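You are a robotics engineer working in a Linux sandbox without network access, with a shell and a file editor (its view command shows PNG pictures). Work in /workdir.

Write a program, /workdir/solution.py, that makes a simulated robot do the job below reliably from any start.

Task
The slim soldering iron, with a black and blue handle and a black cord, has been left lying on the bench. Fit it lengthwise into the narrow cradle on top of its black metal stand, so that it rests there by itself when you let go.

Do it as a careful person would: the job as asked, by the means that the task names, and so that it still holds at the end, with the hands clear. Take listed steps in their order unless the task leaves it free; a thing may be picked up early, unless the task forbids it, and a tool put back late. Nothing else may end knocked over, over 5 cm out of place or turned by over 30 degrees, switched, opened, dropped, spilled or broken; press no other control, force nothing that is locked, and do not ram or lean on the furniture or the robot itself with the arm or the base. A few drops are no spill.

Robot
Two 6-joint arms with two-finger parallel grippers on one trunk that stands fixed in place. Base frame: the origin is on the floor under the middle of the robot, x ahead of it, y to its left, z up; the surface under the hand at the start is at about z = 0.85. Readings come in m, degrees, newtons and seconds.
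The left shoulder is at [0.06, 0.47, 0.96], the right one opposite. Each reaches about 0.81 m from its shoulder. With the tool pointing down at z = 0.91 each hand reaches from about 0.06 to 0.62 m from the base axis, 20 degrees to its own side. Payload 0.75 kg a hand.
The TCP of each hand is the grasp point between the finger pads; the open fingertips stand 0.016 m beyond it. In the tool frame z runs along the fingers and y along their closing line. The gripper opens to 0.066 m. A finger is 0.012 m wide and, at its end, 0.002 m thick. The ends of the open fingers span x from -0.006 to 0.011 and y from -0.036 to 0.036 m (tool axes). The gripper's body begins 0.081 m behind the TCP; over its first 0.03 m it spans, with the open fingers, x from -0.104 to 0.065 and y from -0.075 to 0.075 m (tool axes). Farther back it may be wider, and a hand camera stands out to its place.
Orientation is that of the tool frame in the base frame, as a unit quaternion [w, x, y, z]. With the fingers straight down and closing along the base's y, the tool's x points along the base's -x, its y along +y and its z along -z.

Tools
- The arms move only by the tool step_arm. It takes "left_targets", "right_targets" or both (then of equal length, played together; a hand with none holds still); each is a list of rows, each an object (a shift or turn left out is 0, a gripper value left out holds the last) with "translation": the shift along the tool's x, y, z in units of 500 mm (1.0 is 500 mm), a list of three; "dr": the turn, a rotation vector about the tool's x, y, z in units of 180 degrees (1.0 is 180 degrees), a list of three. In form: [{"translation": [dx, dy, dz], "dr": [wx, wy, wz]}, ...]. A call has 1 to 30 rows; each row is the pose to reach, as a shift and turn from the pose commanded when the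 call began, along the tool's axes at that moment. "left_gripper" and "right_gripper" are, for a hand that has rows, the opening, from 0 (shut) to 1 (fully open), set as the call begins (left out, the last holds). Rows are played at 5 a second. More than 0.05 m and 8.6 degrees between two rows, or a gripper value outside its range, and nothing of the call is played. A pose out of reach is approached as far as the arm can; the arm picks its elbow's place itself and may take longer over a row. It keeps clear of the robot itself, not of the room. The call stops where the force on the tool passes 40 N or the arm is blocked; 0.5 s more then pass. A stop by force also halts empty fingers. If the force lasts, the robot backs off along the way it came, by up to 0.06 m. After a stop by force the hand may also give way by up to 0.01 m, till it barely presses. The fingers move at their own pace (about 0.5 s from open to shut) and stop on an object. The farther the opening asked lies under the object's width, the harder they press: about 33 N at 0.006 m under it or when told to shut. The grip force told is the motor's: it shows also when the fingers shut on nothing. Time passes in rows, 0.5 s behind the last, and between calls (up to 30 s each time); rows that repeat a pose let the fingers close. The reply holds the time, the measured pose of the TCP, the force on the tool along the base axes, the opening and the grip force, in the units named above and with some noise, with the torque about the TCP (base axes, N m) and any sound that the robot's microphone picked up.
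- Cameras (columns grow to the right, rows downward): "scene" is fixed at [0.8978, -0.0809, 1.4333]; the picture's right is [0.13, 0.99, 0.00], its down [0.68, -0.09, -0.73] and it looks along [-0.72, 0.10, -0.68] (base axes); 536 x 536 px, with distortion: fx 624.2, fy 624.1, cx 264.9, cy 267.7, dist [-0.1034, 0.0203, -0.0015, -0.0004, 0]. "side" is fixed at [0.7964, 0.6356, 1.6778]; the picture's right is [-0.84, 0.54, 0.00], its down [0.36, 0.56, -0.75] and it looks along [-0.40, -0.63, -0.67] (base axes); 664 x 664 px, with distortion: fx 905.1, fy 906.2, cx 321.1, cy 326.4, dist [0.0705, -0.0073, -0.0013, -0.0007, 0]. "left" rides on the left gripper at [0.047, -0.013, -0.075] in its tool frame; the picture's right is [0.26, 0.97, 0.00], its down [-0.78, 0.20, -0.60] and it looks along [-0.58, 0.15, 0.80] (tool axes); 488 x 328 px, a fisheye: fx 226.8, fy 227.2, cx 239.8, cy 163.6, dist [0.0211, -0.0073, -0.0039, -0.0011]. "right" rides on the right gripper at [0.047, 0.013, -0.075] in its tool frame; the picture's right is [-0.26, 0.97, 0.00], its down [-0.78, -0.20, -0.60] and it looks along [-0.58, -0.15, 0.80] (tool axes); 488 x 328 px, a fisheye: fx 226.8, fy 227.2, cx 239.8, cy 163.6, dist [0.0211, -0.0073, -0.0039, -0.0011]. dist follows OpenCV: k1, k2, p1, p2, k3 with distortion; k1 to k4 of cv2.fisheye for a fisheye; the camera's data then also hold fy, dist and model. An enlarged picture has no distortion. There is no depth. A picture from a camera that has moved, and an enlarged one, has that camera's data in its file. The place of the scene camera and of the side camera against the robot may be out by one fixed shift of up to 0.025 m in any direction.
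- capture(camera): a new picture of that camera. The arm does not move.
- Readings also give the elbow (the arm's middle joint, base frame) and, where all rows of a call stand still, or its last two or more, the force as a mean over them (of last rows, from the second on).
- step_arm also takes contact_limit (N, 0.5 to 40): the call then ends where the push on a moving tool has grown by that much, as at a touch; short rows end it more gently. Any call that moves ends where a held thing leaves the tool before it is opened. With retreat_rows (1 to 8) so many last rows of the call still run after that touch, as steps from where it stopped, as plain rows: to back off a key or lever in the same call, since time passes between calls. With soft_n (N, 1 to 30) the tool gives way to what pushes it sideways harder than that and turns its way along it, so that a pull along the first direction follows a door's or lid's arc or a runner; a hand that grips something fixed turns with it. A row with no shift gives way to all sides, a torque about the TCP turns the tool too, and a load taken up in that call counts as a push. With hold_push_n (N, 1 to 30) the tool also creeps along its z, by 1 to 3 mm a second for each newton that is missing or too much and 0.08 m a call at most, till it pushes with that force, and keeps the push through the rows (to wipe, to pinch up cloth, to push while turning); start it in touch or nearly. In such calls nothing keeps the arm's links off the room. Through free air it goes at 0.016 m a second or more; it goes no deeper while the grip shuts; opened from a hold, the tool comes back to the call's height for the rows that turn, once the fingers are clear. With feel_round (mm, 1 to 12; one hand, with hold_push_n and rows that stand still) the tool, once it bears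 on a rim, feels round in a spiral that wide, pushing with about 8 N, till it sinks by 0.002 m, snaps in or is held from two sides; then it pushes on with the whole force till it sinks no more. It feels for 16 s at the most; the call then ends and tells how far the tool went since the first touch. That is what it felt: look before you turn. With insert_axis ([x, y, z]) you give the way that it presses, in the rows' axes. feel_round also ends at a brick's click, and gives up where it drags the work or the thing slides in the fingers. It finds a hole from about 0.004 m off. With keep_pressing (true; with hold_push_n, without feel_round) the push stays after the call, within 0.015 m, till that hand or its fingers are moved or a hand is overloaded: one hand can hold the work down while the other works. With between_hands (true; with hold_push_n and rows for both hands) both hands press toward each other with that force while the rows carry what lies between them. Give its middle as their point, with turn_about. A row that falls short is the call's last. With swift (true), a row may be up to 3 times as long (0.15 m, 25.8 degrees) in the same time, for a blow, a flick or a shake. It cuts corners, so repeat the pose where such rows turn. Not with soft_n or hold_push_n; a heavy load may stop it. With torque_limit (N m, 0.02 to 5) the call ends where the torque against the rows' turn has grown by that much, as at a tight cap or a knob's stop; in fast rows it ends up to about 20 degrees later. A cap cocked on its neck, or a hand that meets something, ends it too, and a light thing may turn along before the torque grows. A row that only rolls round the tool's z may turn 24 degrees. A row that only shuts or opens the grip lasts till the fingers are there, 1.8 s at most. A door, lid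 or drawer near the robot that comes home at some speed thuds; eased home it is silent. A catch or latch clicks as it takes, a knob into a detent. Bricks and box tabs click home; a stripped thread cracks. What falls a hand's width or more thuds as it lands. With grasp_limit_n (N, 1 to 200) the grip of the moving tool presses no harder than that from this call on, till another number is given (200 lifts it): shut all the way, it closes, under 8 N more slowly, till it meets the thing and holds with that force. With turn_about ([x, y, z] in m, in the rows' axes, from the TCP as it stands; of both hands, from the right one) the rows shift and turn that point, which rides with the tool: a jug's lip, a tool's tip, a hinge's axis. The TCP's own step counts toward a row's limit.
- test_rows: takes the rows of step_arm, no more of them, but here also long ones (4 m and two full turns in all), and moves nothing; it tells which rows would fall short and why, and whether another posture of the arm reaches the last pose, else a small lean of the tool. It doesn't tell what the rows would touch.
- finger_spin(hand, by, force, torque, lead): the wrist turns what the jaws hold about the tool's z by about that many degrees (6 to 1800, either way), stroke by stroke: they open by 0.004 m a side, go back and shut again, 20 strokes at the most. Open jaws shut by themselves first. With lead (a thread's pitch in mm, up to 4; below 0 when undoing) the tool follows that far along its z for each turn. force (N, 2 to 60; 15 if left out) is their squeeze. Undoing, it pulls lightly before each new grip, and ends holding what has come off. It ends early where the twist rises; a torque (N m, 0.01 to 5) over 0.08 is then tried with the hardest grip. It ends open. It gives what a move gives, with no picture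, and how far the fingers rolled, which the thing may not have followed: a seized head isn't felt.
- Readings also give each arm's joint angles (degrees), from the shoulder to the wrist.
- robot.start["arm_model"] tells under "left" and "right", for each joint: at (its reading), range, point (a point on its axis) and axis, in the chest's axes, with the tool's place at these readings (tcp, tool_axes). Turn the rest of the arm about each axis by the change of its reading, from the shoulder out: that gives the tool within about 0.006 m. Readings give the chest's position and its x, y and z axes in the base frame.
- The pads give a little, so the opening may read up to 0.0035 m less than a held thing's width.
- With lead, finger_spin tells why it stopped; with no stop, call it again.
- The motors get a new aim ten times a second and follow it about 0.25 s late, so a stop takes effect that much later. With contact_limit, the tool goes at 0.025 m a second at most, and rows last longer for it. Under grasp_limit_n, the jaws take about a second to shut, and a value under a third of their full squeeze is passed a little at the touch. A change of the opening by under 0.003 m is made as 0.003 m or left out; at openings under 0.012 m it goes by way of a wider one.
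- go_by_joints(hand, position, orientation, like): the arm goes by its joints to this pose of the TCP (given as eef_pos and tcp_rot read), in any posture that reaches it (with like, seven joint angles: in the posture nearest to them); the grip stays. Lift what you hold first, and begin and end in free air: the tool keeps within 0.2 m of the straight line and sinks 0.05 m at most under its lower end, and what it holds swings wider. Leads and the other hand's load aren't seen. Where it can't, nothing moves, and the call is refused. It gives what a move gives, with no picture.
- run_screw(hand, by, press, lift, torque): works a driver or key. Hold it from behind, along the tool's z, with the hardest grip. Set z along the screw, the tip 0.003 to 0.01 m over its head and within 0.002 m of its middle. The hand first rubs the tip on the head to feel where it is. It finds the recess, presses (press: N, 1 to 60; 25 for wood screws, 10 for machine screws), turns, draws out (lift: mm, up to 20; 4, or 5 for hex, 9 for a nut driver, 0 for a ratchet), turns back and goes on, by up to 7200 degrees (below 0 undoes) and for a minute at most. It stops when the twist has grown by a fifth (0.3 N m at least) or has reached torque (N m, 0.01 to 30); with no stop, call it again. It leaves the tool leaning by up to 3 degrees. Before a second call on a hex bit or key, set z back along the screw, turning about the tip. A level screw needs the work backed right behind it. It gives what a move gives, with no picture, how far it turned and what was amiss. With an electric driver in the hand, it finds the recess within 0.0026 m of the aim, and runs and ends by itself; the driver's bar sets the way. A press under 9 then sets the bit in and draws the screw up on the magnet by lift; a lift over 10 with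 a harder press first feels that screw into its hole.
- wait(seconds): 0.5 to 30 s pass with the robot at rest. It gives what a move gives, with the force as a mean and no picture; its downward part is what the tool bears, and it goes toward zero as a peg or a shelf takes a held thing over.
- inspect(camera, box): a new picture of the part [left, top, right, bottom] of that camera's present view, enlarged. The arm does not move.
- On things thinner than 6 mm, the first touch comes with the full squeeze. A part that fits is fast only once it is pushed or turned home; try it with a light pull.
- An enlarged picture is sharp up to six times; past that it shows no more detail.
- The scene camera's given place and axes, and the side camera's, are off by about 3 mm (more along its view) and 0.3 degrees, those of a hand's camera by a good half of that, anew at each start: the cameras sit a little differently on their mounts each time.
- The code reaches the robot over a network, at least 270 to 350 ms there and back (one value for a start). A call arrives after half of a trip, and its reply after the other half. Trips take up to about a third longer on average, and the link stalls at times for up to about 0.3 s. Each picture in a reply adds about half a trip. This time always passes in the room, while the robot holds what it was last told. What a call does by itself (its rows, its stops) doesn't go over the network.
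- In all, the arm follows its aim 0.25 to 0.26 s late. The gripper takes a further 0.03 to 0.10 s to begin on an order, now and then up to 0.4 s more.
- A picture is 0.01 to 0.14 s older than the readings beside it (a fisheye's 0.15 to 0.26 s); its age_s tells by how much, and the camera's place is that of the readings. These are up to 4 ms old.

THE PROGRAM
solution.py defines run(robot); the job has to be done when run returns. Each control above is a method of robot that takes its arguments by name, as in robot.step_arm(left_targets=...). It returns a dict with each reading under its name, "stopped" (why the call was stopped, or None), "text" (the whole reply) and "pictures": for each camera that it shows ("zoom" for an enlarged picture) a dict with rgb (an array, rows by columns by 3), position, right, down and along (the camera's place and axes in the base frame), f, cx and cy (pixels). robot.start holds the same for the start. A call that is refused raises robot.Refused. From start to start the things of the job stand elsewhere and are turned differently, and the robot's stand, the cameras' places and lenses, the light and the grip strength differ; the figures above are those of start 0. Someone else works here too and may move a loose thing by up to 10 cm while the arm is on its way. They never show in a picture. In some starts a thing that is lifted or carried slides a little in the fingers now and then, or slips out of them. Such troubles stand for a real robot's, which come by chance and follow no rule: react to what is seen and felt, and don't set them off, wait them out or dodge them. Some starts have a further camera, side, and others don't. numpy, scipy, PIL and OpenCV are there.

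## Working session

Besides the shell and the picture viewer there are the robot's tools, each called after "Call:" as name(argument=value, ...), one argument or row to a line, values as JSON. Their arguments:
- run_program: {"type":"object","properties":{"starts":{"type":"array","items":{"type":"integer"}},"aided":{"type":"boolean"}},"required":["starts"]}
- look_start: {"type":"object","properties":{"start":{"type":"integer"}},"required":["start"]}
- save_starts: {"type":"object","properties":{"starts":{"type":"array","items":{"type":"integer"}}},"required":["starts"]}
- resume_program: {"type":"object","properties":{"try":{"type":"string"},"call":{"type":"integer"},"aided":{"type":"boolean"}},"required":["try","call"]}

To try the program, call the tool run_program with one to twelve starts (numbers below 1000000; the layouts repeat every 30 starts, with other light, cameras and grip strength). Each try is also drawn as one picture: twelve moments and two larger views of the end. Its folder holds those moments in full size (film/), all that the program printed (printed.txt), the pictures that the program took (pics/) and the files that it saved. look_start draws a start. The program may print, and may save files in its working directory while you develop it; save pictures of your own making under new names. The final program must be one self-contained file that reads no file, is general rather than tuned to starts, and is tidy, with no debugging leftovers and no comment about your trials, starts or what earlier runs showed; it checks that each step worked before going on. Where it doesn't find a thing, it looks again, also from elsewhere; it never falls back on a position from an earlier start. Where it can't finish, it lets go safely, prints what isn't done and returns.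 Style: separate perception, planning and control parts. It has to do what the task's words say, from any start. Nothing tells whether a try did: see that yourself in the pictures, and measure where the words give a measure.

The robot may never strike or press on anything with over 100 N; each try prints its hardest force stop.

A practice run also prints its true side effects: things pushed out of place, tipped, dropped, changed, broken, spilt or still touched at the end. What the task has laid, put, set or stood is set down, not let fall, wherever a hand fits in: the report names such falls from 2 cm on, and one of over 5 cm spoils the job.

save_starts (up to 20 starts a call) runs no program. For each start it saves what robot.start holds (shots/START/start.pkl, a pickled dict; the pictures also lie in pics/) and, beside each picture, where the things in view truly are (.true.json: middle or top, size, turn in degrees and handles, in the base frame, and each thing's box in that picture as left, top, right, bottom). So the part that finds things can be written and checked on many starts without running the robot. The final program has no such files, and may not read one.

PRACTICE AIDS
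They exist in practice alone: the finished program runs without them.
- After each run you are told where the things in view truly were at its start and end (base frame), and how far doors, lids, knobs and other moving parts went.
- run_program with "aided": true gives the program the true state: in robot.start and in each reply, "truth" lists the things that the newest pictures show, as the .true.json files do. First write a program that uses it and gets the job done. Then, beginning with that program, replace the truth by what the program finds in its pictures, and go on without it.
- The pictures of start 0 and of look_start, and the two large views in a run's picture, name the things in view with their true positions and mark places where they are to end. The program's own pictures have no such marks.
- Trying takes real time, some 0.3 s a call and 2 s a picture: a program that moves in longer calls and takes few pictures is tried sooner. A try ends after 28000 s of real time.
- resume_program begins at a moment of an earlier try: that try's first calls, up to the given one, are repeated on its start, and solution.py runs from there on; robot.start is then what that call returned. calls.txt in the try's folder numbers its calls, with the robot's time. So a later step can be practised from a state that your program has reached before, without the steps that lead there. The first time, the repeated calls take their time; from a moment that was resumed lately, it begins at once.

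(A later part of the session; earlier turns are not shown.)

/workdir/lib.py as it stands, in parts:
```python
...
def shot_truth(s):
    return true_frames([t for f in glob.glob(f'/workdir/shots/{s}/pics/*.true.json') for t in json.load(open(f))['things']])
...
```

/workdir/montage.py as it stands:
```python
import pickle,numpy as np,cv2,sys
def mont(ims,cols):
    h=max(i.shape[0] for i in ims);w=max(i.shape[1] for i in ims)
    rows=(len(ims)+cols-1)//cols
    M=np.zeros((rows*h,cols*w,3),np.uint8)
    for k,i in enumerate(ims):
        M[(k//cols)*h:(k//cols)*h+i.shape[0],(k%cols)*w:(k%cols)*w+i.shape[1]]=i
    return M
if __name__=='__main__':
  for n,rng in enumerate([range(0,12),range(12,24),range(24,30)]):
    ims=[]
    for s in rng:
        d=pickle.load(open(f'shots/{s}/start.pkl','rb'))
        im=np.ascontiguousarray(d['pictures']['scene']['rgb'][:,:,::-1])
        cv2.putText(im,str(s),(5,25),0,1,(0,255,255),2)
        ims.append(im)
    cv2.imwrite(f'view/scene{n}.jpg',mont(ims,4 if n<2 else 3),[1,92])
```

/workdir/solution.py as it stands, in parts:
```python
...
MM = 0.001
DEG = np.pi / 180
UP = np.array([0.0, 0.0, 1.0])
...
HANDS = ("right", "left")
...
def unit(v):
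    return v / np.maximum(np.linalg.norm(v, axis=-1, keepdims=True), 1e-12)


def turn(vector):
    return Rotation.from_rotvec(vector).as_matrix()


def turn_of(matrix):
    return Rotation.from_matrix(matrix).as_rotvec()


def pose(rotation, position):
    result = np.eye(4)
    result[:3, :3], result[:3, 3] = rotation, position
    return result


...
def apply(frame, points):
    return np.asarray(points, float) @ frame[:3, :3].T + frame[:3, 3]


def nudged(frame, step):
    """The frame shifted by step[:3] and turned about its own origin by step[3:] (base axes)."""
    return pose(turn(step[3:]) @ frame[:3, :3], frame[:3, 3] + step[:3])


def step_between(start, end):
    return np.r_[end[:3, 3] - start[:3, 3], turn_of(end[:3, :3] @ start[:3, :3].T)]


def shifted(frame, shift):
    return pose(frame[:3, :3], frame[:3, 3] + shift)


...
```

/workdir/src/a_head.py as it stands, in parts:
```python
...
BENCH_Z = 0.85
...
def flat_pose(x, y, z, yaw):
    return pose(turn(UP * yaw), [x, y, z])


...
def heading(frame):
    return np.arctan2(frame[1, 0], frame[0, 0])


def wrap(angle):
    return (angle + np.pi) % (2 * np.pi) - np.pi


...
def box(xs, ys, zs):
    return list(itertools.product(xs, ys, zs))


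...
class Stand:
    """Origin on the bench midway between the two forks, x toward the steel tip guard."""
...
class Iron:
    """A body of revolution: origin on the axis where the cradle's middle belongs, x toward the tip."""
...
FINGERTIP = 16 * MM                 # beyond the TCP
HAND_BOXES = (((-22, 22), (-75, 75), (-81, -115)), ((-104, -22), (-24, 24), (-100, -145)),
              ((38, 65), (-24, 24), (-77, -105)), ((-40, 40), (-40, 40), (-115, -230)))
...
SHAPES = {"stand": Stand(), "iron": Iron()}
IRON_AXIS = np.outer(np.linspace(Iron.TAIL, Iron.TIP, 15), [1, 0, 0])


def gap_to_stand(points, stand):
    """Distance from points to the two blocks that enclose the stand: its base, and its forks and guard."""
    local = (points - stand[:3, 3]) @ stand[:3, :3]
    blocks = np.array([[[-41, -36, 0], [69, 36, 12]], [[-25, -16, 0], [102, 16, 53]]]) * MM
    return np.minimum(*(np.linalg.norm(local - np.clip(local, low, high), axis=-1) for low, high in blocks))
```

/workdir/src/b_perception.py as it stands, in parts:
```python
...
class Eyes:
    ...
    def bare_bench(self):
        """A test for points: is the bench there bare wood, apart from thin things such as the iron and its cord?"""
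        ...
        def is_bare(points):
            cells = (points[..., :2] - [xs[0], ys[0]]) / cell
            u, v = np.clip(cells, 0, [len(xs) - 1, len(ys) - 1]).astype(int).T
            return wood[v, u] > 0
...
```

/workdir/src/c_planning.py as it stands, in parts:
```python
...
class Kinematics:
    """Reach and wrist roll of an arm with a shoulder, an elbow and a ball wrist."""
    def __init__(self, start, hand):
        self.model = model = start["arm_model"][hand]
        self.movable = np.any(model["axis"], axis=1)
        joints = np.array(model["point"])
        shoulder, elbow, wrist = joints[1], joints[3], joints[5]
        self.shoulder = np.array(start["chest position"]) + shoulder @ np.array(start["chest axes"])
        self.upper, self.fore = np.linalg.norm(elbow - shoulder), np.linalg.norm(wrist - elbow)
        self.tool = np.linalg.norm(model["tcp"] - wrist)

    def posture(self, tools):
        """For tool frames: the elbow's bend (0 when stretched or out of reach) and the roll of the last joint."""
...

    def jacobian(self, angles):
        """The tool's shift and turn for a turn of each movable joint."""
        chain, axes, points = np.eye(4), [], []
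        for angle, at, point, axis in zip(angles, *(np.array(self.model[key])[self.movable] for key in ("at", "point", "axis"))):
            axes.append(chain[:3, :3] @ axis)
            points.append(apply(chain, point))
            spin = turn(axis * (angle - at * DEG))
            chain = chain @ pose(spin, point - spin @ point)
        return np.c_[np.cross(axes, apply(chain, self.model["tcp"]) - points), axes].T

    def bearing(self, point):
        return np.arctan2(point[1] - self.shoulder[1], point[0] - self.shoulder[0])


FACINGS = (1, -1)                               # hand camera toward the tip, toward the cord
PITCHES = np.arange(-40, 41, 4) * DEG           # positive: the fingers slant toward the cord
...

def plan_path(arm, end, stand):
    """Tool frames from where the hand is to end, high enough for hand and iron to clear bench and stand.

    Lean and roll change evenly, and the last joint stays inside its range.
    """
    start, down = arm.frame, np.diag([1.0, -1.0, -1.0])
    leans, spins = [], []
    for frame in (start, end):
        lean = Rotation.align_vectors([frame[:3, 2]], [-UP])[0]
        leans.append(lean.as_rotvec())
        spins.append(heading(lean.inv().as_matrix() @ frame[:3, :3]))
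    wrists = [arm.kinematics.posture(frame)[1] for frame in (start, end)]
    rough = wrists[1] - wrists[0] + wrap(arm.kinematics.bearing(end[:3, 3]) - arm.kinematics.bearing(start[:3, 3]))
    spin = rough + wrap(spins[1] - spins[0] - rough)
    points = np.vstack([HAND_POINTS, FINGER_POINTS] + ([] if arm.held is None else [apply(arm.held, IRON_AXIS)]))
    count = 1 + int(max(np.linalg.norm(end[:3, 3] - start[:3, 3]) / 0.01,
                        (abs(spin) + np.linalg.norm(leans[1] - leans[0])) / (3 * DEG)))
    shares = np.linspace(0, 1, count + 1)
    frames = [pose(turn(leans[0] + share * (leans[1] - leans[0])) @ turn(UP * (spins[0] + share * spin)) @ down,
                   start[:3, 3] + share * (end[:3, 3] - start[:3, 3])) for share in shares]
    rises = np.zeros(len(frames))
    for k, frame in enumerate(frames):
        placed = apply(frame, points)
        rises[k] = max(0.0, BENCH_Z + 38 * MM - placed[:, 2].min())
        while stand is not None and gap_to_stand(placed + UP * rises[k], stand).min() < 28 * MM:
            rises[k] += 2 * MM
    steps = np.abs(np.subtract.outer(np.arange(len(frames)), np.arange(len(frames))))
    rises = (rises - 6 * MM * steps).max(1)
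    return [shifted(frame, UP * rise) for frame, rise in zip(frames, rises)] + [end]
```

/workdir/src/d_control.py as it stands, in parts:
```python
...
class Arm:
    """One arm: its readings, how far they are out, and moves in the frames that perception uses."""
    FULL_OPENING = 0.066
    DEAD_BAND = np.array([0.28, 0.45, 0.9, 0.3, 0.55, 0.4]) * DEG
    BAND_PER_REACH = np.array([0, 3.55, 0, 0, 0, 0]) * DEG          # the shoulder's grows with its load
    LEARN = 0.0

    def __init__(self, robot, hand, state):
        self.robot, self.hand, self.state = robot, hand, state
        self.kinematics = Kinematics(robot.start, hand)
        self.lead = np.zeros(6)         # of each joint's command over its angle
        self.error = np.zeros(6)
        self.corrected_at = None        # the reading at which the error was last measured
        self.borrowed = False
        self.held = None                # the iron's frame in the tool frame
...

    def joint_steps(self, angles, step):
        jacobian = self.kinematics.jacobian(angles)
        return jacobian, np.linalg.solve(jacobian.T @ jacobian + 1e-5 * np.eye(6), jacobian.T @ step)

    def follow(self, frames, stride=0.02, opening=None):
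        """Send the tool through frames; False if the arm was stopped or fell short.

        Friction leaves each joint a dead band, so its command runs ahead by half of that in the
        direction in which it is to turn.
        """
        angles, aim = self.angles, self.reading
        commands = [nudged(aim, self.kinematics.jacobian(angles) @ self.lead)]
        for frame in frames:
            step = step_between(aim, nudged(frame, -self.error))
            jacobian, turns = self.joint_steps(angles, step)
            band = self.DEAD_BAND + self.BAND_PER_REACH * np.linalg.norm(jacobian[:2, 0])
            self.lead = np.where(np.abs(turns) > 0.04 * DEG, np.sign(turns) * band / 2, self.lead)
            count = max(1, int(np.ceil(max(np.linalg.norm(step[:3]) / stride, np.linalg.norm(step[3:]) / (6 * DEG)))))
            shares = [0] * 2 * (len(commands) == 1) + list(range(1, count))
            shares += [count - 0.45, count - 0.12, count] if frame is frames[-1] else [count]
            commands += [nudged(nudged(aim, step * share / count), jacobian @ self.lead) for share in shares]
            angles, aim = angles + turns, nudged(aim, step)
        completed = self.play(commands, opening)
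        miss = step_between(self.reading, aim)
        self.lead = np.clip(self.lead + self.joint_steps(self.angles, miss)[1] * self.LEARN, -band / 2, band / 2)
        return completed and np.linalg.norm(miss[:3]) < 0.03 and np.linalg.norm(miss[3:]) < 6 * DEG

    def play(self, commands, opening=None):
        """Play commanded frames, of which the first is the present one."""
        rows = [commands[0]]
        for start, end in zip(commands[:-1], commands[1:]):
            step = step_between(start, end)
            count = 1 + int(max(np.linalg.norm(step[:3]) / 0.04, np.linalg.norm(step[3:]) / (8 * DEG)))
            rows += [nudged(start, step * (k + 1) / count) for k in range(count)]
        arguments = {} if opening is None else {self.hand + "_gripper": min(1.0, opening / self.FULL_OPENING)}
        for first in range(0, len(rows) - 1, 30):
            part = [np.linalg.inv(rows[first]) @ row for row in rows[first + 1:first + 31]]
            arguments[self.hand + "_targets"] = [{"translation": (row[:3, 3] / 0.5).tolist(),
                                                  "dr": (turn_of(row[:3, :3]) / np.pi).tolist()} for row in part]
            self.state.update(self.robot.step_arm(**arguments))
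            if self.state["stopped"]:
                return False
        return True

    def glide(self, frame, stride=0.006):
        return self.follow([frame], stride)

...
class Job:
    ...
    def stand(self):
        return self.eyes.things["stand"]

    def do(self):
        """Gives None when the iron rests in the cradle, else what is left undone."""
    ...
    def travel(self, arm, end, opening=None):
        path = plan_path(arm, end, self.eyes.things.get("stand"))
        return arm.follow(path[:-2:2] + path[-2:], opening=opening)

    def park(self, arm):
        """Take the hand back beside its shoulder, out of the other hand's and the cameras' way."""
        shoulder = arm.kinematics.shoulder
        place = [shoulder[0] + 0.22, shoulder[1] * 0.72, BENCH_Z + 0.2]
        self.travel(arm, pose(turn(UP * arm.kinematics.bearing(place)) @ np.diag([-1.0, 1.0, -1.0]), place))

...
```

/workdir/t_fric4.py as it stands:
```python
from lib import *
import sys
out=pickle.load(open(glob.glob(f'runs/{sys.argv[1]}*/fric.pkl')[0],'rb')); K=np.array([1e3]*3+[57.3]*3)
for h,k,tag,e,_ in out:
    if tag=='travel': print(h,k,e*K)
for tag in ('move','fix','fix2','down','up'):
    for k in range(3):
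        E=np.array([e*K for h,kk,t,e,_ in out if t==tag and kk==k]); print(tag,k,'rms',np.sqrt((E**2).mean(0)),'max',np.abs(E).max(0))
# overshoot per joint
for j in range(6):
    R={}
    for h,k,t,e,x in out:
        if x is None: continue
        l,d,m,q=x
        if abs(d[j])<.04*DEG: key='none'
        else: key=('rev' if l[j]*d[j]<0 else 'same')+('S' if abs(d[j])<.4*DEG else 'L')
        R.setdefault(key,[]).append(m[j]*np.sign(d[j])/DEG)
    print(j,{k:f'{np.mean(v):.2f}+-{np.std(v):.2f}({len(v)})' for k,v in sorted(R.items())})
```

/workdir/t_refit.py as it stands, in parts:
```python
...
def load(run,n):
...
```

```bash
cd /workdir; python3 - <<'E'
s=open('src/c_planning.py').read()
a=s.index('    def jacobian(self'); b=s.index('    def bearing(self')
s=s[:a]+'''    def forward(self, angles):
        """The tool's frame at these joint angles, and its shift and turn for a turn of each joint."""
        chain, axes, points = np.eye(4), [], []
        for angle, (rest, point, axis) in zip(angles, self.joints):
            axes.append(chain[:3, :3] @ axis)
            points.append(apply(chain, point))
            spin = turn(axis * (angle - rest))
            chain = chain @ pose(spin, point - spin @ point)
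        tool = chain @ self.tool_at_rest
        return tool, np.c_[np.cross(axes, tool[:3, 3] - points), axes].T

    def solve(self, angles, step, free):
        """Angles that move the tool by step with the free joints alone, and the part of step that is left."""
        weights = np.repeat([1 / MM, 0.5 / DEG], 3)
        goal = nudged(self.forward(angles)[0], step)
        for _ in range(4):
            tool, jacobian = self.forward(angles)
            rows = jacobian * weights[:, None] * free
            angles = angles + np.linalg.solve(rows.T @ rows + 10 * np.eye(6), rows.T @ (step_between(tool, goal) * weights))
        return angles, step_between(self.forward(angles)[0], goal)

'''+s[b:]
s=s.replace('''        self.model = model = start["arm_model"][hand]
        self.movable = np.any(model["axis"], axis=1)
        joints = np.array(model["point"])
        shoulder, elbow, wrist = joints[1], joints[3], joints[5]
''','''        model = start["arm_model"][hand]
        points, axes = np.array(model["point"]), np.array(model["axis"])
        self.movable = axes.any(1)
        self.joints = list(itertools.compress(zip(np.array(model["at"]) * DEG, points, unit(axes)), self.movable))
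        self.tool_at_rest = pose(Rotation.from_matrix(np.transpose(model["tool_axes"])).as_matrix(), model["tcp"])
        shoulder, elbow, wrist = points[1], points[3], points[5]
''')
open('src/c_planning.py','w').write(s)

s=open('src/d_control.py').read()
a=s.index('    def joint_steps(self'); b=s.index('    def play(self')
s=s[:a]+'''    def follow(self, frames, stride=0.02, opening=None):
        """Send the tool through frames; False if the arm was stopped or fell short.

        Friction leaves each joint a dead band, so its command runs ahead by half of that in the
        direction in which it is to turn.  The shoulder's band is wide: it is left at rest, with its
        command in the middle of the band, where the other joints can make the move.
        """
        angles, aim = self.angles, self.reading
        commands = [self.kinematics.forward(angles + self.lead)[0]]
        for frame in frames:
            step = step_between(aim, nudged(frame, -self.error))
            end, rest = self.kinematics.solve(angles, step, self.BAND_PER_REACH == 0)
            spared = len(frames) == 1 and np.linalg.norm(rest[:3]) < 0.3 * MM and np.linalg.norm(rest[3:]) < 0.9 * DEG
            if not spared:
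                end, rest = self.kinematics.solve(angles, step, 1)
            reach = np.linalg.norm((aim[:3, 3] - self.kinematics.shoulder)[:2])
            half_band = (self.DEAD_BAND + self.BAND_PER_REACH * reach) / 2
            self.lead = np.where(np.abs(end - angles) > 0.04 * DEG, np.sign(end - angles) * half_band, self.lead)
            self.lead[self.BAND_PER_REACH > 0] *= not spared
            count = max(1, int(np.ceil(max(np.linalg.norm(step[:3]) / stride, np.linalg.norm(step[3:]) / (6 * DEG)))))
            shares = [0] * 2 * (len(commands) == 1) + list(range(1, count))
            shares += [count - 0.45, count - 0.12, count] if frame is frames[-1] else [count]
            commands += [self.kinematics.forward(angles + (end - angles) * share / count + self.lead)[0] for share in shares]
            angles, aim = end, nudged(aim, step - rest)
        completed = self.play(commands, opening)
        miss = step_between(self.frame, frames[-1])
        return completed and np.linalg.norm(miss[:3]) < 0.03 and np.linalg.norm(miss[3:]) < 6 * DEG

'''+s[b:]
s=s.replace("    LEARN = 0.0\n","").replace("[0.28, 0.45, 0.9, 0.3, 0.55, 0.4]","[0.25, 0.4, 0.65, 0.25, 0.35, 0.3]").replace("3.55","3.3")
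open('src/d_control.py','w').write(s)
E
python3 - <<'E'
exec(open('/workdir/lib.py').read())
d=pickle.load(open('/workdir/shots/0/start.pkl','rb'))
for h in HANDS:
    k=Kinematics(d,h); a=Arm(None,h,d) if 0 else None
    q=np.array(d[h+'_joint angles'])[k.movable]*DEG
    print(k.forward(q)[0][:3].round(3), d[h+'_tcp_rot'])
d=pickle.load(open('/workdir/shots/3/start.pkl','rb'))
for s in range(30):
  d=pickle.load(open(f'/workdir/shots/{s}/start.pkl','rb'))
  for h in HANDS:
    k=Kinematics(d,h); q=np.array(d[h+'_joint angles'])[k.movable]*DEG
    w,x,y,z=d[h+'_tcp_rot']; R=Rotation.from_quat([x,y,z,w]).as_matrix()
    e=np.linalg.norm(turn_of(R.T@k.forward(q)[0][:3,:3]))/DEG; e2=np.linalg.norm(turn_of(R@k.forward(q)[0][:3,:3]))/DEG
    if e>.3 or s==0: print(s,h,e,e2)
  if not np.allclose(d['chest axes'],np.eye(3),atol=1e-3): print(s,d['chest axes'])
E
cat src/[a-d]_*.py > solution.py; cat >> solution.py <<'E'

import pickle
def run(robot):
    rng=np.random.default_rng(1)
    job=Job(robot); out=[]
    for a in job.arms.values(): job.park(a)
    for h,sg in (('right',-1),('left',1)):
        a=job.arms[h]
        for k,(p,lean) in enumerate((((0.48,0.10*sg),10),((0.50,0.0*sg),30),((0.38,0.2*sg),0))):
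            b=a.kinematics.bearing(p)
            R=turn(UP*b)@turn([0,-lean*DEG,0])@turn(UP*0.6*k)@np.diag([-1.,1,-1])
            base=pose(R,[*p,0.95]); job.travel(a,base); out.append((h,k,'travel',step_between(base,a.frame),None))
            for i in range(8):
                t=nudged(base,np.r_[rng.uniform(-1,1,3)*[.008,.008,.02],rng.uniform(-1,1,3)*1.5*DEG])
                for tag in ('move','fix','fix2','down' if i%2 else 'up'):
                    if tag=='down': t=shifted(a.frame,-UP*.014)
                    if tag=='up': t=shifted(a.frame,UP*.025)
                    js=lambda: a.kinematics.solve(a.angles,step_between(a.frame,t),1)[0]-a.angles
                    q=a.angles; l=a.lead.copy(); d=js()
                    a.glide(t); out.append((h,k,tag,step_between(t,a.frame),(l,d,-js(),q)))
        job.park(a)
    pickle.dump(out,open('fric.pkl','wb'))
E
```

```text
[[-1.   -0.   -0.    0.26]
 [-0.    1.   -0.01 -0.12]
 [ 0.   -0.01 -1.    0.13]] [-0.002, -0.001, 1.0, -0.005]
[[-1.   -0.   -0.01  0.33]
 [-0.    1.    0.01  0.13]
 [ 0.01  0.01 -1.    0.09]] [-0.003, 0.0, 1.0, 0.004]
0 right 0.09213255843837202 0.404574948757233
0 left 0.11537158544296633 0.7380655626262995
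```

Call:
run_program(
  starts=[3],
  aided=true,
)

```text
start 3: the program ran to its end; ended at 461 s after 202 calls; force stops 0; side effects: none; picture: runs/009_start3/film.png
truly, at the start (base frame, m): soldering iron middle [0.515, 0.051, 0.858], turned 142.0 degrees; iron cradle top [0.48, -0.136, 0.886], turned -90.0 degrees; scrap tin middle [0.35, 0.3, 0.87], turned -90.0 degrees; iron stand middle [0.48, -0.167, 0.876], turned -90.0 degrees; reset button middle [0.615, 0.183, 0.867], slid to -0.0 (shut 0.0, open 0.002); new carbon filter middle [0.39, -0.438, 0.856], turned 0.0 degrees; board power switch middle [0.616, 0.333, 0.873], slid to 0.0 (shut 0.0, open 0.005); pulled capacitor middle [0.596, 0.368, 0.855], turned 105.0 degrees; probe cable middle [0.638, -0.278, 0.852]; iron cord middle [0.724, 0.036, 0.878]; circuit board middle [0.717, 0.256, 0.863], turned -90.0 degrees
truly, at the end (base frame, m): soldering iron middle [0.515, 0.051, 0.858], turned 142.0 degrees; iron cradle top [0.48, -0.136, 0.886], turned -90.0 degrees; scrap tin middle [0.35, 0.3, 0.87], turned -90.0 degrees; new carbon filter middle [0.39, -0.438, 0.856], turned 0.0 degrees; iron stand middle [0.48, -0.167, 0.876], turned -90.0 degrees; pulled capacitor middle [0.596, 0.368, 0.855], turned 105.0 degrees; board power switch middle [0.616, 0.333, 0.873], slid to 0.0 (shut 0.0, open 0.005); reset button middle [0.615, 0.183, 0.867], slid to -0.0 (shut 0.0, open 0.002); probe cable middle [0.638, -0.278, 0.852]; flux brush middle [0.648, -0.41, 0.86], turned 0.0 degrees; cross screwdriver middle [0.64, -0.525, 0.865], turned 0.0 degrees
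truly, parts that move: reset button slides from 0 (shut) to 2 (open) mm: -0 at the start, -0 to -0 on the way, -0 at the end; board power switch slides from 0 (shut) to 5 (open) mm: 0 at the start, 0 to 0 on the way, 0 at the end
```

```bash
cd /workdir; python3 t_fric4.py 009
```

```text
right 0 [ 0.4  -1.3  -6.8  -0.93  0.58 -0.08]
right 1 [-0.4  -0.3  -6.3  -0.46  0.45 -0.33]
right 2 [-0.8   0.5   1.1   0.68 -0.63 -0.13]
left 0 [  2.4   -3.1  -10.7    0.61   0.7    0.05]
left 1 [-0.1  -0.4  -2.1   0.48 -0.07 -0.33]
left 2 [-1.1  -0.9   1.1  -0.56 -0.14 -0.1 ]
move 0 rms [0.82 1.08 3.15 0.28 0.27 0.18] max [1.6  2.39 7.33 0.57 0.57 0.27]
move 1 rms [0.81 0.6  3.88 0.27 0.15 0.25] max [1.74 1.37 7.21 0.58 0.38 0.5 ]
move 2 rms [0.87 0.75 1.94 0.32 0.38 0.26] max [2.27 1.33 3.19 0.54 0.83 0.69]
fix 0 rms [0.9  0.84 2.15 0.35 0.44 0.21] max [2.27 2.34 4.03 0.8  0.84 0.42]
fix 1 rms [0.51 0.65 1.96 0.2  0.23 0.16] max [1.2  1.44 6.39 0.45 0.41 0.3 ]
fix 2 rms [0.61 0.5  0.98 0.36 0.38 0.19] max [1.62 1.21 1.82 0.68 0.83 0.41]
fix2 0 rms [1.07 1.   2.06 0.32 0.38 0.19] max [3.03 3.06 4.41 0.62 0.71 0.48]
fix2 1 rms [0.72 0.67 1.6  0.31 0.24 0.17] max [1.46 1.83 4.41 0.64 0.45 0.33]
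fix2 2 rms [0.52 0.78 0.76 0.32 0.41 0.2 ] max [1.06 1.41 1.72 0.74 0.9  0.41]
down 0 rms [0.72 0.79 2.38 0.32 0.31 0.22] max [1.4  2.   4.3  0.64 0.52 0.41]
down 1 rms [0.84 0.95 4.14 0.53 0.47 0.22] max [1.4  1.8  8.4  0.88 0.86 0.46]
down 2 rms [0.38 0.62 2.32 0.25 0.39 0.15] max [0.8  1.5  3.6  0.43 0.59 0.32]
up 0 rms [0.73 0.81 2.71 0.37 0.47 0.18] max [1.3  1.4  4.2  0.78 0.94 0.34]
up 1 rms [0.61 0.7  2.79 0.26 0.26 0.19] max [1.2  1.5  4.8  0.59 0.47 0.47]
up 2 rms [0.6  0.73 3.48 0.35 0.39 0.23] max [0.9  1.2  5.3  0.79 0.86 0.47]
0 {'none': '0.01+-0.09(74)', 'revL': '0.03+-0.09(20)', 'revS': '0.01+-0.09(53)', 'sameL': '-0.09+-0.11(18)', 'sameS': '0.06+-0.09(27)'}
1 {'none': '-0.01+-0.10(7)', 'revL': '-0.25+-0.24(12)', 'revS': '-0.23+-0.09(16)', 'sameL': '-0.24+-0.30(63)', 'sameS': '-0.22+-0.14(94)'}
2 {'none': '0.13+-0.52(6)', 'revL': '-0.25+-0.52(78)', 'revS': '-0.21+-0.64(31)', 'sameL': '-0.01+-0.51(56)', 'sameS': '0.08+-0.52(21)'}
3 {'none': '0.02+-0.23(60)', 'revL': '-0.01+-0.19(23)', 'revS': '0.07+-0.21(42)', 'sameL': '-0.07+-0.22(21)', 'sameS': '0.06+-0.18(46)'}
4 {'none': '-0.35+-0.45(4)', 'revL': '-0.27+-0.54(87)', 'revS': '-0.13+-0.70(25)', 'sameL': '0.04+-0.53(55)', 'sameS': '0.15+-0.64(21)'}
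5 {'none': '-0.02+-0.15(39)', 'revL': '0.11+-0.23(25)', 'revS': '0.06+-0.22(59)', 'sameL': '-0.06+-0.22(26)', 'sameS': '0.13+-0.23(43)'}
```

```bash
cd /workdir; python3 - <<'E'
s=open('src/a_head.py').read()
a=s.index('def gap_to_stand')
s=s[:a]+'''STAND_BLOCKS = np.array([[[-41, -36, 0], [69, 36, 12]], [[-25, -16, 0], [-19, 16, 53]],
                         [[19, -16, 0], [25, 16, 53]], [[48, -13, 0], [102, 13, 51]]]) * MM


def gap_to_stand(points, stand):
    """Distance from points to the blocks that enclose the stand's base, its forks and its guard."""
    local = (points - stand[:3, 3]) @ stand[:3, :3]
    return np.sqrt(np.min([((local - np.clip(local, low, high)) ** 2).sum(-1) for low, high in STAND_BLOCKS], 0))
'''
s=s.replace('IRON_AXIS = np.outer(np.linspace(Iron.TAIL, Iron.TIP, 15), [1, 0, 0])\n\n\n','IRON_AXIS = np.outer(np.linspace(Iron.TAIL, Iron.TIP, 15), [1, 0, 0])\n')
open('src/a_head.py','w').write(s)

s=open('src/c_planning.py').read()
a=s.index('FACINGS = ')
s=s[:a]+'''FACINGS = np.array([1, -1])                     # hand camera toward the tip, toward the cord
PITCHES = np.arange(-40, 41, 4) * DEG           # positive: the fingers slant toward the cord
ROLLS = np.arange(-35, 36, 5) * DEG             # about the iron's axis
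WRIST_LIMIT = 165 * DEG
NEAR_OPENING = 28 * MM                          # of the fingers while they stand beside the iron
HAND_POINTS = np.vstack([box(*(np.linspace(*side, 2 + np.ptp(side) // 20) for side in (xs, ys)), zs[:1])
                         for xs, ys, zs in HAND_BOXES[:3]]) * MM
FINGER_POINTS = np.array([(x * (6 + 0.27 * back), y * out, 16 - back) for back in (0, 7, 14, 21, 30, 42, 60)
                          for x in (-1, 0, 1) for y in (-1, 1) for out in (7, 16.5 + 0.31 * back)]) * MM


def shortfall(value, enough, scale):
    return (np.maximum(enough - value, 0) / scale) ** 2


def cradle_station(pitch):
    """Where on the iron's axis to pinch so that fingers of that slant fit between the forks."""
    return -1.5 * MM - 10.4 * MM * np.tan(pitch)


def grasp_frames(facing, pitch, roll, station, depth):
    """Tool frames in the iron's frame, with the fingertips depth beyond its axis; the arguments broadcast."""
    facing, pitch, roll, station, depth = np.broadcast_arrays(facing, pitch, roll, station, depth)
    angles = np.stack([roll, np.pi + pitch, np.where(facing > 0, np.pi, 0.0)], -1)
    frames = np.tile(np.eye(4), (*pitch.shape, 1, 1))
    frames[..., :3, :3] = Rotation.from_euler("XYZ", angles.reshape(-1, 3)).as_matrix().reshape(*pitch.shape, 3, 3)
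    frames[..., :3, 3] = frames[..., :3, 2] * (depth - FINGERTIP)[..., None]
    frames[..., 0, 3] += station
    return frames


def bench_depth(pitch, roll):
    """How far beyond the axis of a lying iron the shut fingertips get before one meets the bench."""
    room = Iron.LYING_HEIGHT - 8 * MM * np.abs(np.sin(roll)) - 5 * MM * np.abs(np.sin(pitch)) * np.cos(roll)
    return room / (np.cos(pitch) * np.cos(roll))


def all_grasps(stations):
    """Grasps by facing, pitch and roll; stations holds the place on the axis for each pitch."""
    pitches = PITCHES[:, None]
    return grasp_frames(FACINGS[:, None, None], pitches, ROLLS, stations[:, None], bench_depth(pitches, ROLLS))


def axis_frame(iron, like=UP):
    """The iron's frame, rolled about its axis so that z comes closest to a given direction."""
    x = iron[:3, 0]
    y = unit(np.cross(like, x))
    return pose(np.column_stack([x, y, np.cross(x, y)]), iron[:3, 3])


def cradle_frame(stand, height=0.0):
    return shifted(stand, UP * (Stand.AXIS_HEIGHT + height))


def cord_safe_turn(start, end):
    """The turn between two headings of the iron that never swings its cord toward the robot."""
    return wrap(heading(end) + np.pi) - wrap(heading(start) + np.pi)


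class Site:
    """The iron at one place, and how awkward each of some grasps (last index: roll) is there."""

    def __init__(self, iron, stand, grasps):
        self.iron, self.tools = iron, axis_frame(iron) @ grasps
        self.raised = iron[2, 3] > BENCH_Z + 25 * MM
        body, fingers = (points @ np.swapaxes(self.tools[..., :3, :3], -1, -2) + self.tools[..., None, :3, 3]
                         for points in (HAND_POINTS, FINGER_POINTS))
        body_room = np.minimum(gap_to_stand(body, stand), body[..., 2] - BENCH_Z - 15 * MM).min(-1)
        finger_room = gap_to_stand(fingers, stand).min(-1)
        cost = shortfall(body_room, 22 * MM, 12 * MM) + shortfall(finger_room, 9 * MM, 4.5 * MM)
        cost += (ROLLS / ((30 if self.raised else 16) * DEG)) ** 2
        self.cost = np.where((body_room > 5 * MM) & (finger_room > 1.5 * MM), cost, np.inf)

    def postures(self, arm):
        """The cost of each grasp for that arm, and the roll of its last joint."""
        tools = self.tools.copy()
        tools[..., :3, 3] += UP * (25 if self.raised else 12) * MM - arm.error[:3]
        bend, wrist = arm.kinematics.posture(tools)
        usable = (bend > (25 if self.raised else 17) * DEG) & (np.abs(wrist) < WRIST_LIMIT)
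        return np.where(usable, self.cost + shortfall(bend, 46 * DEG, 17 * DEG), np.inf), wrist


def wrist_allows(arm, start, end, start_wrist, end_wrist):
    """Whether the last joint stays in its range while the iron goes from one frame to the other."""
    swing = arm.kinematics.bearing(end[:3, 3]) - arm.kinematics.bearing(start[:3, 3])
    return np.abs(start_wrist + cord_safe_turn(start, end) - swing - end_wrist) < np.pi


class Move:
    """One hand takes the iron with a grasp and puts it at goal, or into the cradle if goal is None."""

    def __init__(self, arm, start, end):
        costs, wrists, rolls = [], [], []
        for site in (start, end):
            cost, wrist = site.postures(arm)
            rolls.append(cost.argmin(-1))
            costs.append(cost.min(-1))
            wrists.append(np.take_along_axis(wrist, rolls[-1][..., None], -1)[..., 0])
        cost = sum(costs) + (PITCHES / (45 * DEG)) ** 2 + (FACINGS[:, None] < 0) * (1.0 if end.raised else 0.2)
        cost[~wrist_allows(arm, start.iron, end.iron, *wrists)] = np.inf
        best = np.unravel_index(cost.argmin(), cost.shape)
        self.arm, self.cost, self.goal = arm, cost[best], None if end.raised else end.iron
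        self.grasp = np.linalg.inv(axis_frame(start.iron)) @ start.tools[best][rolls[0][best]]
        self.kind = (arm.hand, self.goal is None)


def parking_spots(stand, is_bare):
    """Frames for the iron on bare bench near the stand, from where its cord runs off clear of the stand."""
    footprint = np.vstack([IRON_AXIS + [0, y, 0] for y in (-0.02, 0, 0.02)])
    cord_run = np.outer(np.linspace(0, 0.2, 11), [1, 0, 0])
    for dx, dy, yaw in itertools.product(np.arange(-0.09, 0.10, 0.03), np.arange(-0.03, 0.19, 0.035),
                                         np.arange(135, 316, 22.5) * DEG):
        spot = flat_pose(stand[0, 3] + dx, stand[1, 3] + dy, BENCH_Z + Iron.LYING_HEIGHT, yaw)
        points, cord = apply(spot, footprint), apply(spot, [Iron.TAIL - 0.03, 0, 0]) + cord_run
        if (cord[0, 0] > stand[0, 3] - 0.05 and is_bare(points).mean() > 0.97
                and gap_to_stand(np.vstack([points, cord]), stand).min() > 20 * MM):
            yield spot


def plan_move(arms, iron, stand, is_bare, attempts):
    """The next move: straight into the cradle, or first to a spot from where that goes better.

    attempts counts the moves of each kind made so far; what has not done the job gets dearer.
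    """
    crowded = gap_to_stand(apply(iron, IRON_AXIS), stand).min() < 30 * MM
    cradle_grasps = [all_grasps(cradle_station(PITCHES) + shift * MM) for shift in ((0, -4, 4) if crowded else (0,))]
    seats = [Site(cradle_frame(stand), stand, grasps) for grasps in cradle_grasps]
    moves = [Move(arm, Site(iron, stand, grasps), seat) for grasps, seat in zip(cradle_grasps, seats) for arm in arms]
    options = [(move.cost + attempts[move.kind], move) for move in moves]
    if min(cost for cost, _ in options) > 1.6:
        carry_grasps = [all_grasps(np.full(len(PITCHES), x * MM)) for x in ((-22, -40, -4, 14) if crowded else (-22,))]
        starts = [Site(iron, stand, grasps) for grasps in carry_grasps]
        for spot in parking_spots(stand, is_bare):
            parked = Site(spot, stand, cradle_grasps[0])
            after = min(Move(arm, parked, seats[0]).cost for arm in arms)
            after += 0.7 + np.linalg.norm(spot[:3, 3] - iron[:3, 3]) / 0.4 + abs(cord_safe_turn(iron, spot)) / 10
            if after < min(cost for cost, _ in options):
                for start, grasps in zip(starts, carry_grasps):
                    end = Site(spot, stand, grasps)
                    moves = [Move(arm, start, end) for arm in arms]
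                    options += [(0.6 * move.cost + after + attempts[move.kind], move) for move in moves]
    cost, move = min(options, key=lambda option: option[0])
    return move if np.isfinite(cost) else None


def plan_release(arm, goals, stand):
    """The best of the goals for the held iron and the tool frame that puts it there, or None if none will do."""
    iron, wrist_now = arm.frame @ arm.held, arm.kinematics.posture(arm.reading)[1]
    grasp = np.linalg.inv(axis_frame(arm.held, -UP))
    grasps = np.array([pose(turn([roll, 0, 0]), [0, 0, 0]) @ grasp for roll in ROLLS])
    best = (np.inf, None)
    for goal, extra in goals:
        site = Site(goal, stand, grasps)
        cost, wrist = site.postures(arm)
        cost = np.where(wrist_allows(arm, iron, goal, wrist_now, wrist), cost + extra, np.inf)
        if cost.min() < best[0]:
            best = (cost.min(), (goal, site.tools[cost.argmin()]))
    return best[1]


def cradle_goals(stand):
    """The seat, and at some cost places a little along it that may leave the fingers more room."""
    return [(shifted(cradle_frame(stand), stand[:3, 0] * along * MM), (along / 2.5) ** 2) for along in range(-2, 3)]


'''+s[s.index('def plan_path'):]
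open('src/c_planning.py','w').write(s)
E
cat > t_plan.py <<'E'
from lib import *
import time,sys,collections
class R: pass
def gdesc(g):
    z=g[:3,2]; roll=np.arctan2(z[1],-z[2]); return f'f{np.sign(g[0,0]):2.0f} p{-np.arcsin(z[0])/DEG:3.0f} r{roll/DEG:3.0f}'
for s in ([int(a) for a in sys.argv[1:]] or range(30)):
    r=R();r.start=pickle.load(open(f'shots/{s}/start.pkl','rb'));j=Job(r);T=shot_truth(s)
    iron=T['iron'];o=f'{s:2d} y{heading(iron)/DEG:5.0f}';t=time.time(); att=collections.Counter()
    for k in range(3):
        m=plan_move(list(j.arms.values()),iron,T['stand'],j.eyes.bare_bench(),att)
        if m is None: o+=' NONE';break
        att[m.kind]+=1
        o+=f' | {m.arm.hand[0]} c{m.cost:.1f} {gdesc(m.grasp)} b{m.arm.kinematics.posture(axis_frame(iron)@m.grasp)[0]/DEG:.0f}'
        if m.goal is None: break
        iron=m.goal;o+=f' -> {iron[:2,3]-T["stand"][:2,3]} {heading(iron)/DEG:.0f}'
    print(o,round(time.time()-t,1),flush=True)
E
python3 t_plan.py
```

```text
 0 y  -34 | l c0.2 f 1 p-16 r  5 b49 -> [-0.09  0.11] -135 | r c0.3 f 1 p 12 r -0 b42 3.3
 1 y  -51 | l c0.7 f 1 p-28 r -0 b43 -> [-0.09  0.08] -135 | r c1.4 f 1 p 24 r -0 b43 3.4
 2 y -102 | r c0.6 f 1 p 32 r  0 b43 -> [-0.06  0.08] -135 | r c0.3 f 1 p 12 r -0 b48 4.5
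 3 y  142 | l c0.3 f 1 p 24 r -0 b47 -> [-0.09  0.15] -158 | r c0.3 f 1 p 12 r  0 b46 3.8
 4 y -174 | l c1.3 f 1 p 32 r 10 b39 -> [-0.09  0.08] -158 | r c0.2 f 1 p  8 r  0 b48 3.8
 5 y -122 | l c1.3 f 1 p -4 r 15 b37 -> [-0.09  0.11] -135 | r c0.3 f 1 p 12 r -0 b43 3.8
 6 y  136 | l c0.5 f 1 p 32 r -0 b46 -> [-0.06  0.11] -158 | r c0.6 f 1 p 16 r -5 b42 3.7
 7 y -135 | r c1.2 f 1 p 20 r -5 b37 0.1
 8 y -145 | r c0.8 f 1 p 32 r -5 b40 -> [-0.09  0.11] -135 | r c0.3 f 1 p 12 r -0 b47 3.7
 9 y   50 | l c5.4 f-1 p  4 r-30 b30 -> [-0.09  0.15] -135 | r c0.5 f 1 p 16 r -0 b41 4.0
10 y -170 | l c0.4 f 1 p 16 r  5 b43 -> [-0.09  0.15] -158 | r c0.3 f 1 p 12 r  0 b46 2.7
11 y  172 | l c2.1 f 1 p 36 r 10 b31 -> [-0.09  0.15] -158 | r c0.6 f 1 p 16 r -5 b42 2.9
12 y   78 | l c0.4 f-1 p 12 r -5 b45 -> [-0.09  0.08] -135 | r c0.5 f 1 p 16 r -0 b43 2.9
13 y  -43 | l c1.3 f 1 p-28 r 10 b74 -> [-0.09  0.11] -135 | r c0.8 f 1 p 20 r  0 b42 3.1
14 y   71 | l c1.9 f-1 p 24 r-15 b35 -> [-0.09  0.08] -158 | r c0.6 f 1 p 16 r -5 b44 3.1
15 y  -84 | l c0.9 f 1 p-36 r  5 b40 -> [-0.09  0.11] -135 | r c0.3 f 1 p 12 r -0 b43 2.5
16 y -159 | r c0.3 f 1 p 12 r  0 b43 0.0
17 y   60 | r c4.1 f 1 p-24 r-15 b32 -> [-0.09  0.11] 158 | r c1.5 f-1 p 12 r -5 b42 3.2
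18 y  -77 | l c1.6 f 1 p-36 r 10 b34 -> [-0.09  0.11] -135 | r c0.3 f 1 p 12 r -0 b42 2.6
19 y  164 | l c1.2 f 1 p 36 r  5 b38 -> [-0.09  0.15] -158 | r c0.6 f 1 p 16 r -5 b42 2.6
20 y  132 | l c0.9 f-1 p 32 r  0 b44 -> [-0.09  0.08] -158 | r c0.2 f 1 p  8 r  0 b48 2.5
21 y   73 | r c2.8 f-1 p-20 r-10 b42 2.8
22 y  -16 | l c0.0 f 1 p -4 r  0 b57 -> [-0.09  0.11] -135 | r c0.3 f 1 p 12 r -0 b43 1.9
23 y   78 | l c0.7 f-1 p 24 r -5 b45 -> [-0.09  0.11] -158 | r c0.9 f 1 p 20 r -5 b42 2.4
24 y -109 | l c0.0 f 1 p -0 r  0 b51 -> [-0.09  0.08] -135 | r c0.5 f 1 p 16 r -0 b43 2.3
25 y  -81 | l c0.0 f 1 p -8 r  0 b50 -> [-0.09  0.11] -135 | r c0.3 f 1 p 12 r -0 b43 2.5
26 y  130 | l c2.2 f-1 p 36 r -0 b30 -> [-0.09  0.08] -158 | r c0.2 f 1 p  8 r  0 b48 2.7
27 y  179 | l c0.1 f 1 p 12 r -0 b49 -> [-0.09  0.08] -135 | r c0.5 f 1 p 16 r -0 b43 2.3
28 y -175 | l c0.6 f 1 p 28 r -0 b43 -> [-0.09  0.08] -158 | r c0.2 f 1 p  8 r  0 b48 2.5
29 y -130 | l c3.6 f 1 p  8 r 25 b33 -> [-0.09  0.11] -135 | r c0.8 f 1 p 20 r  0 b42 2.7
```

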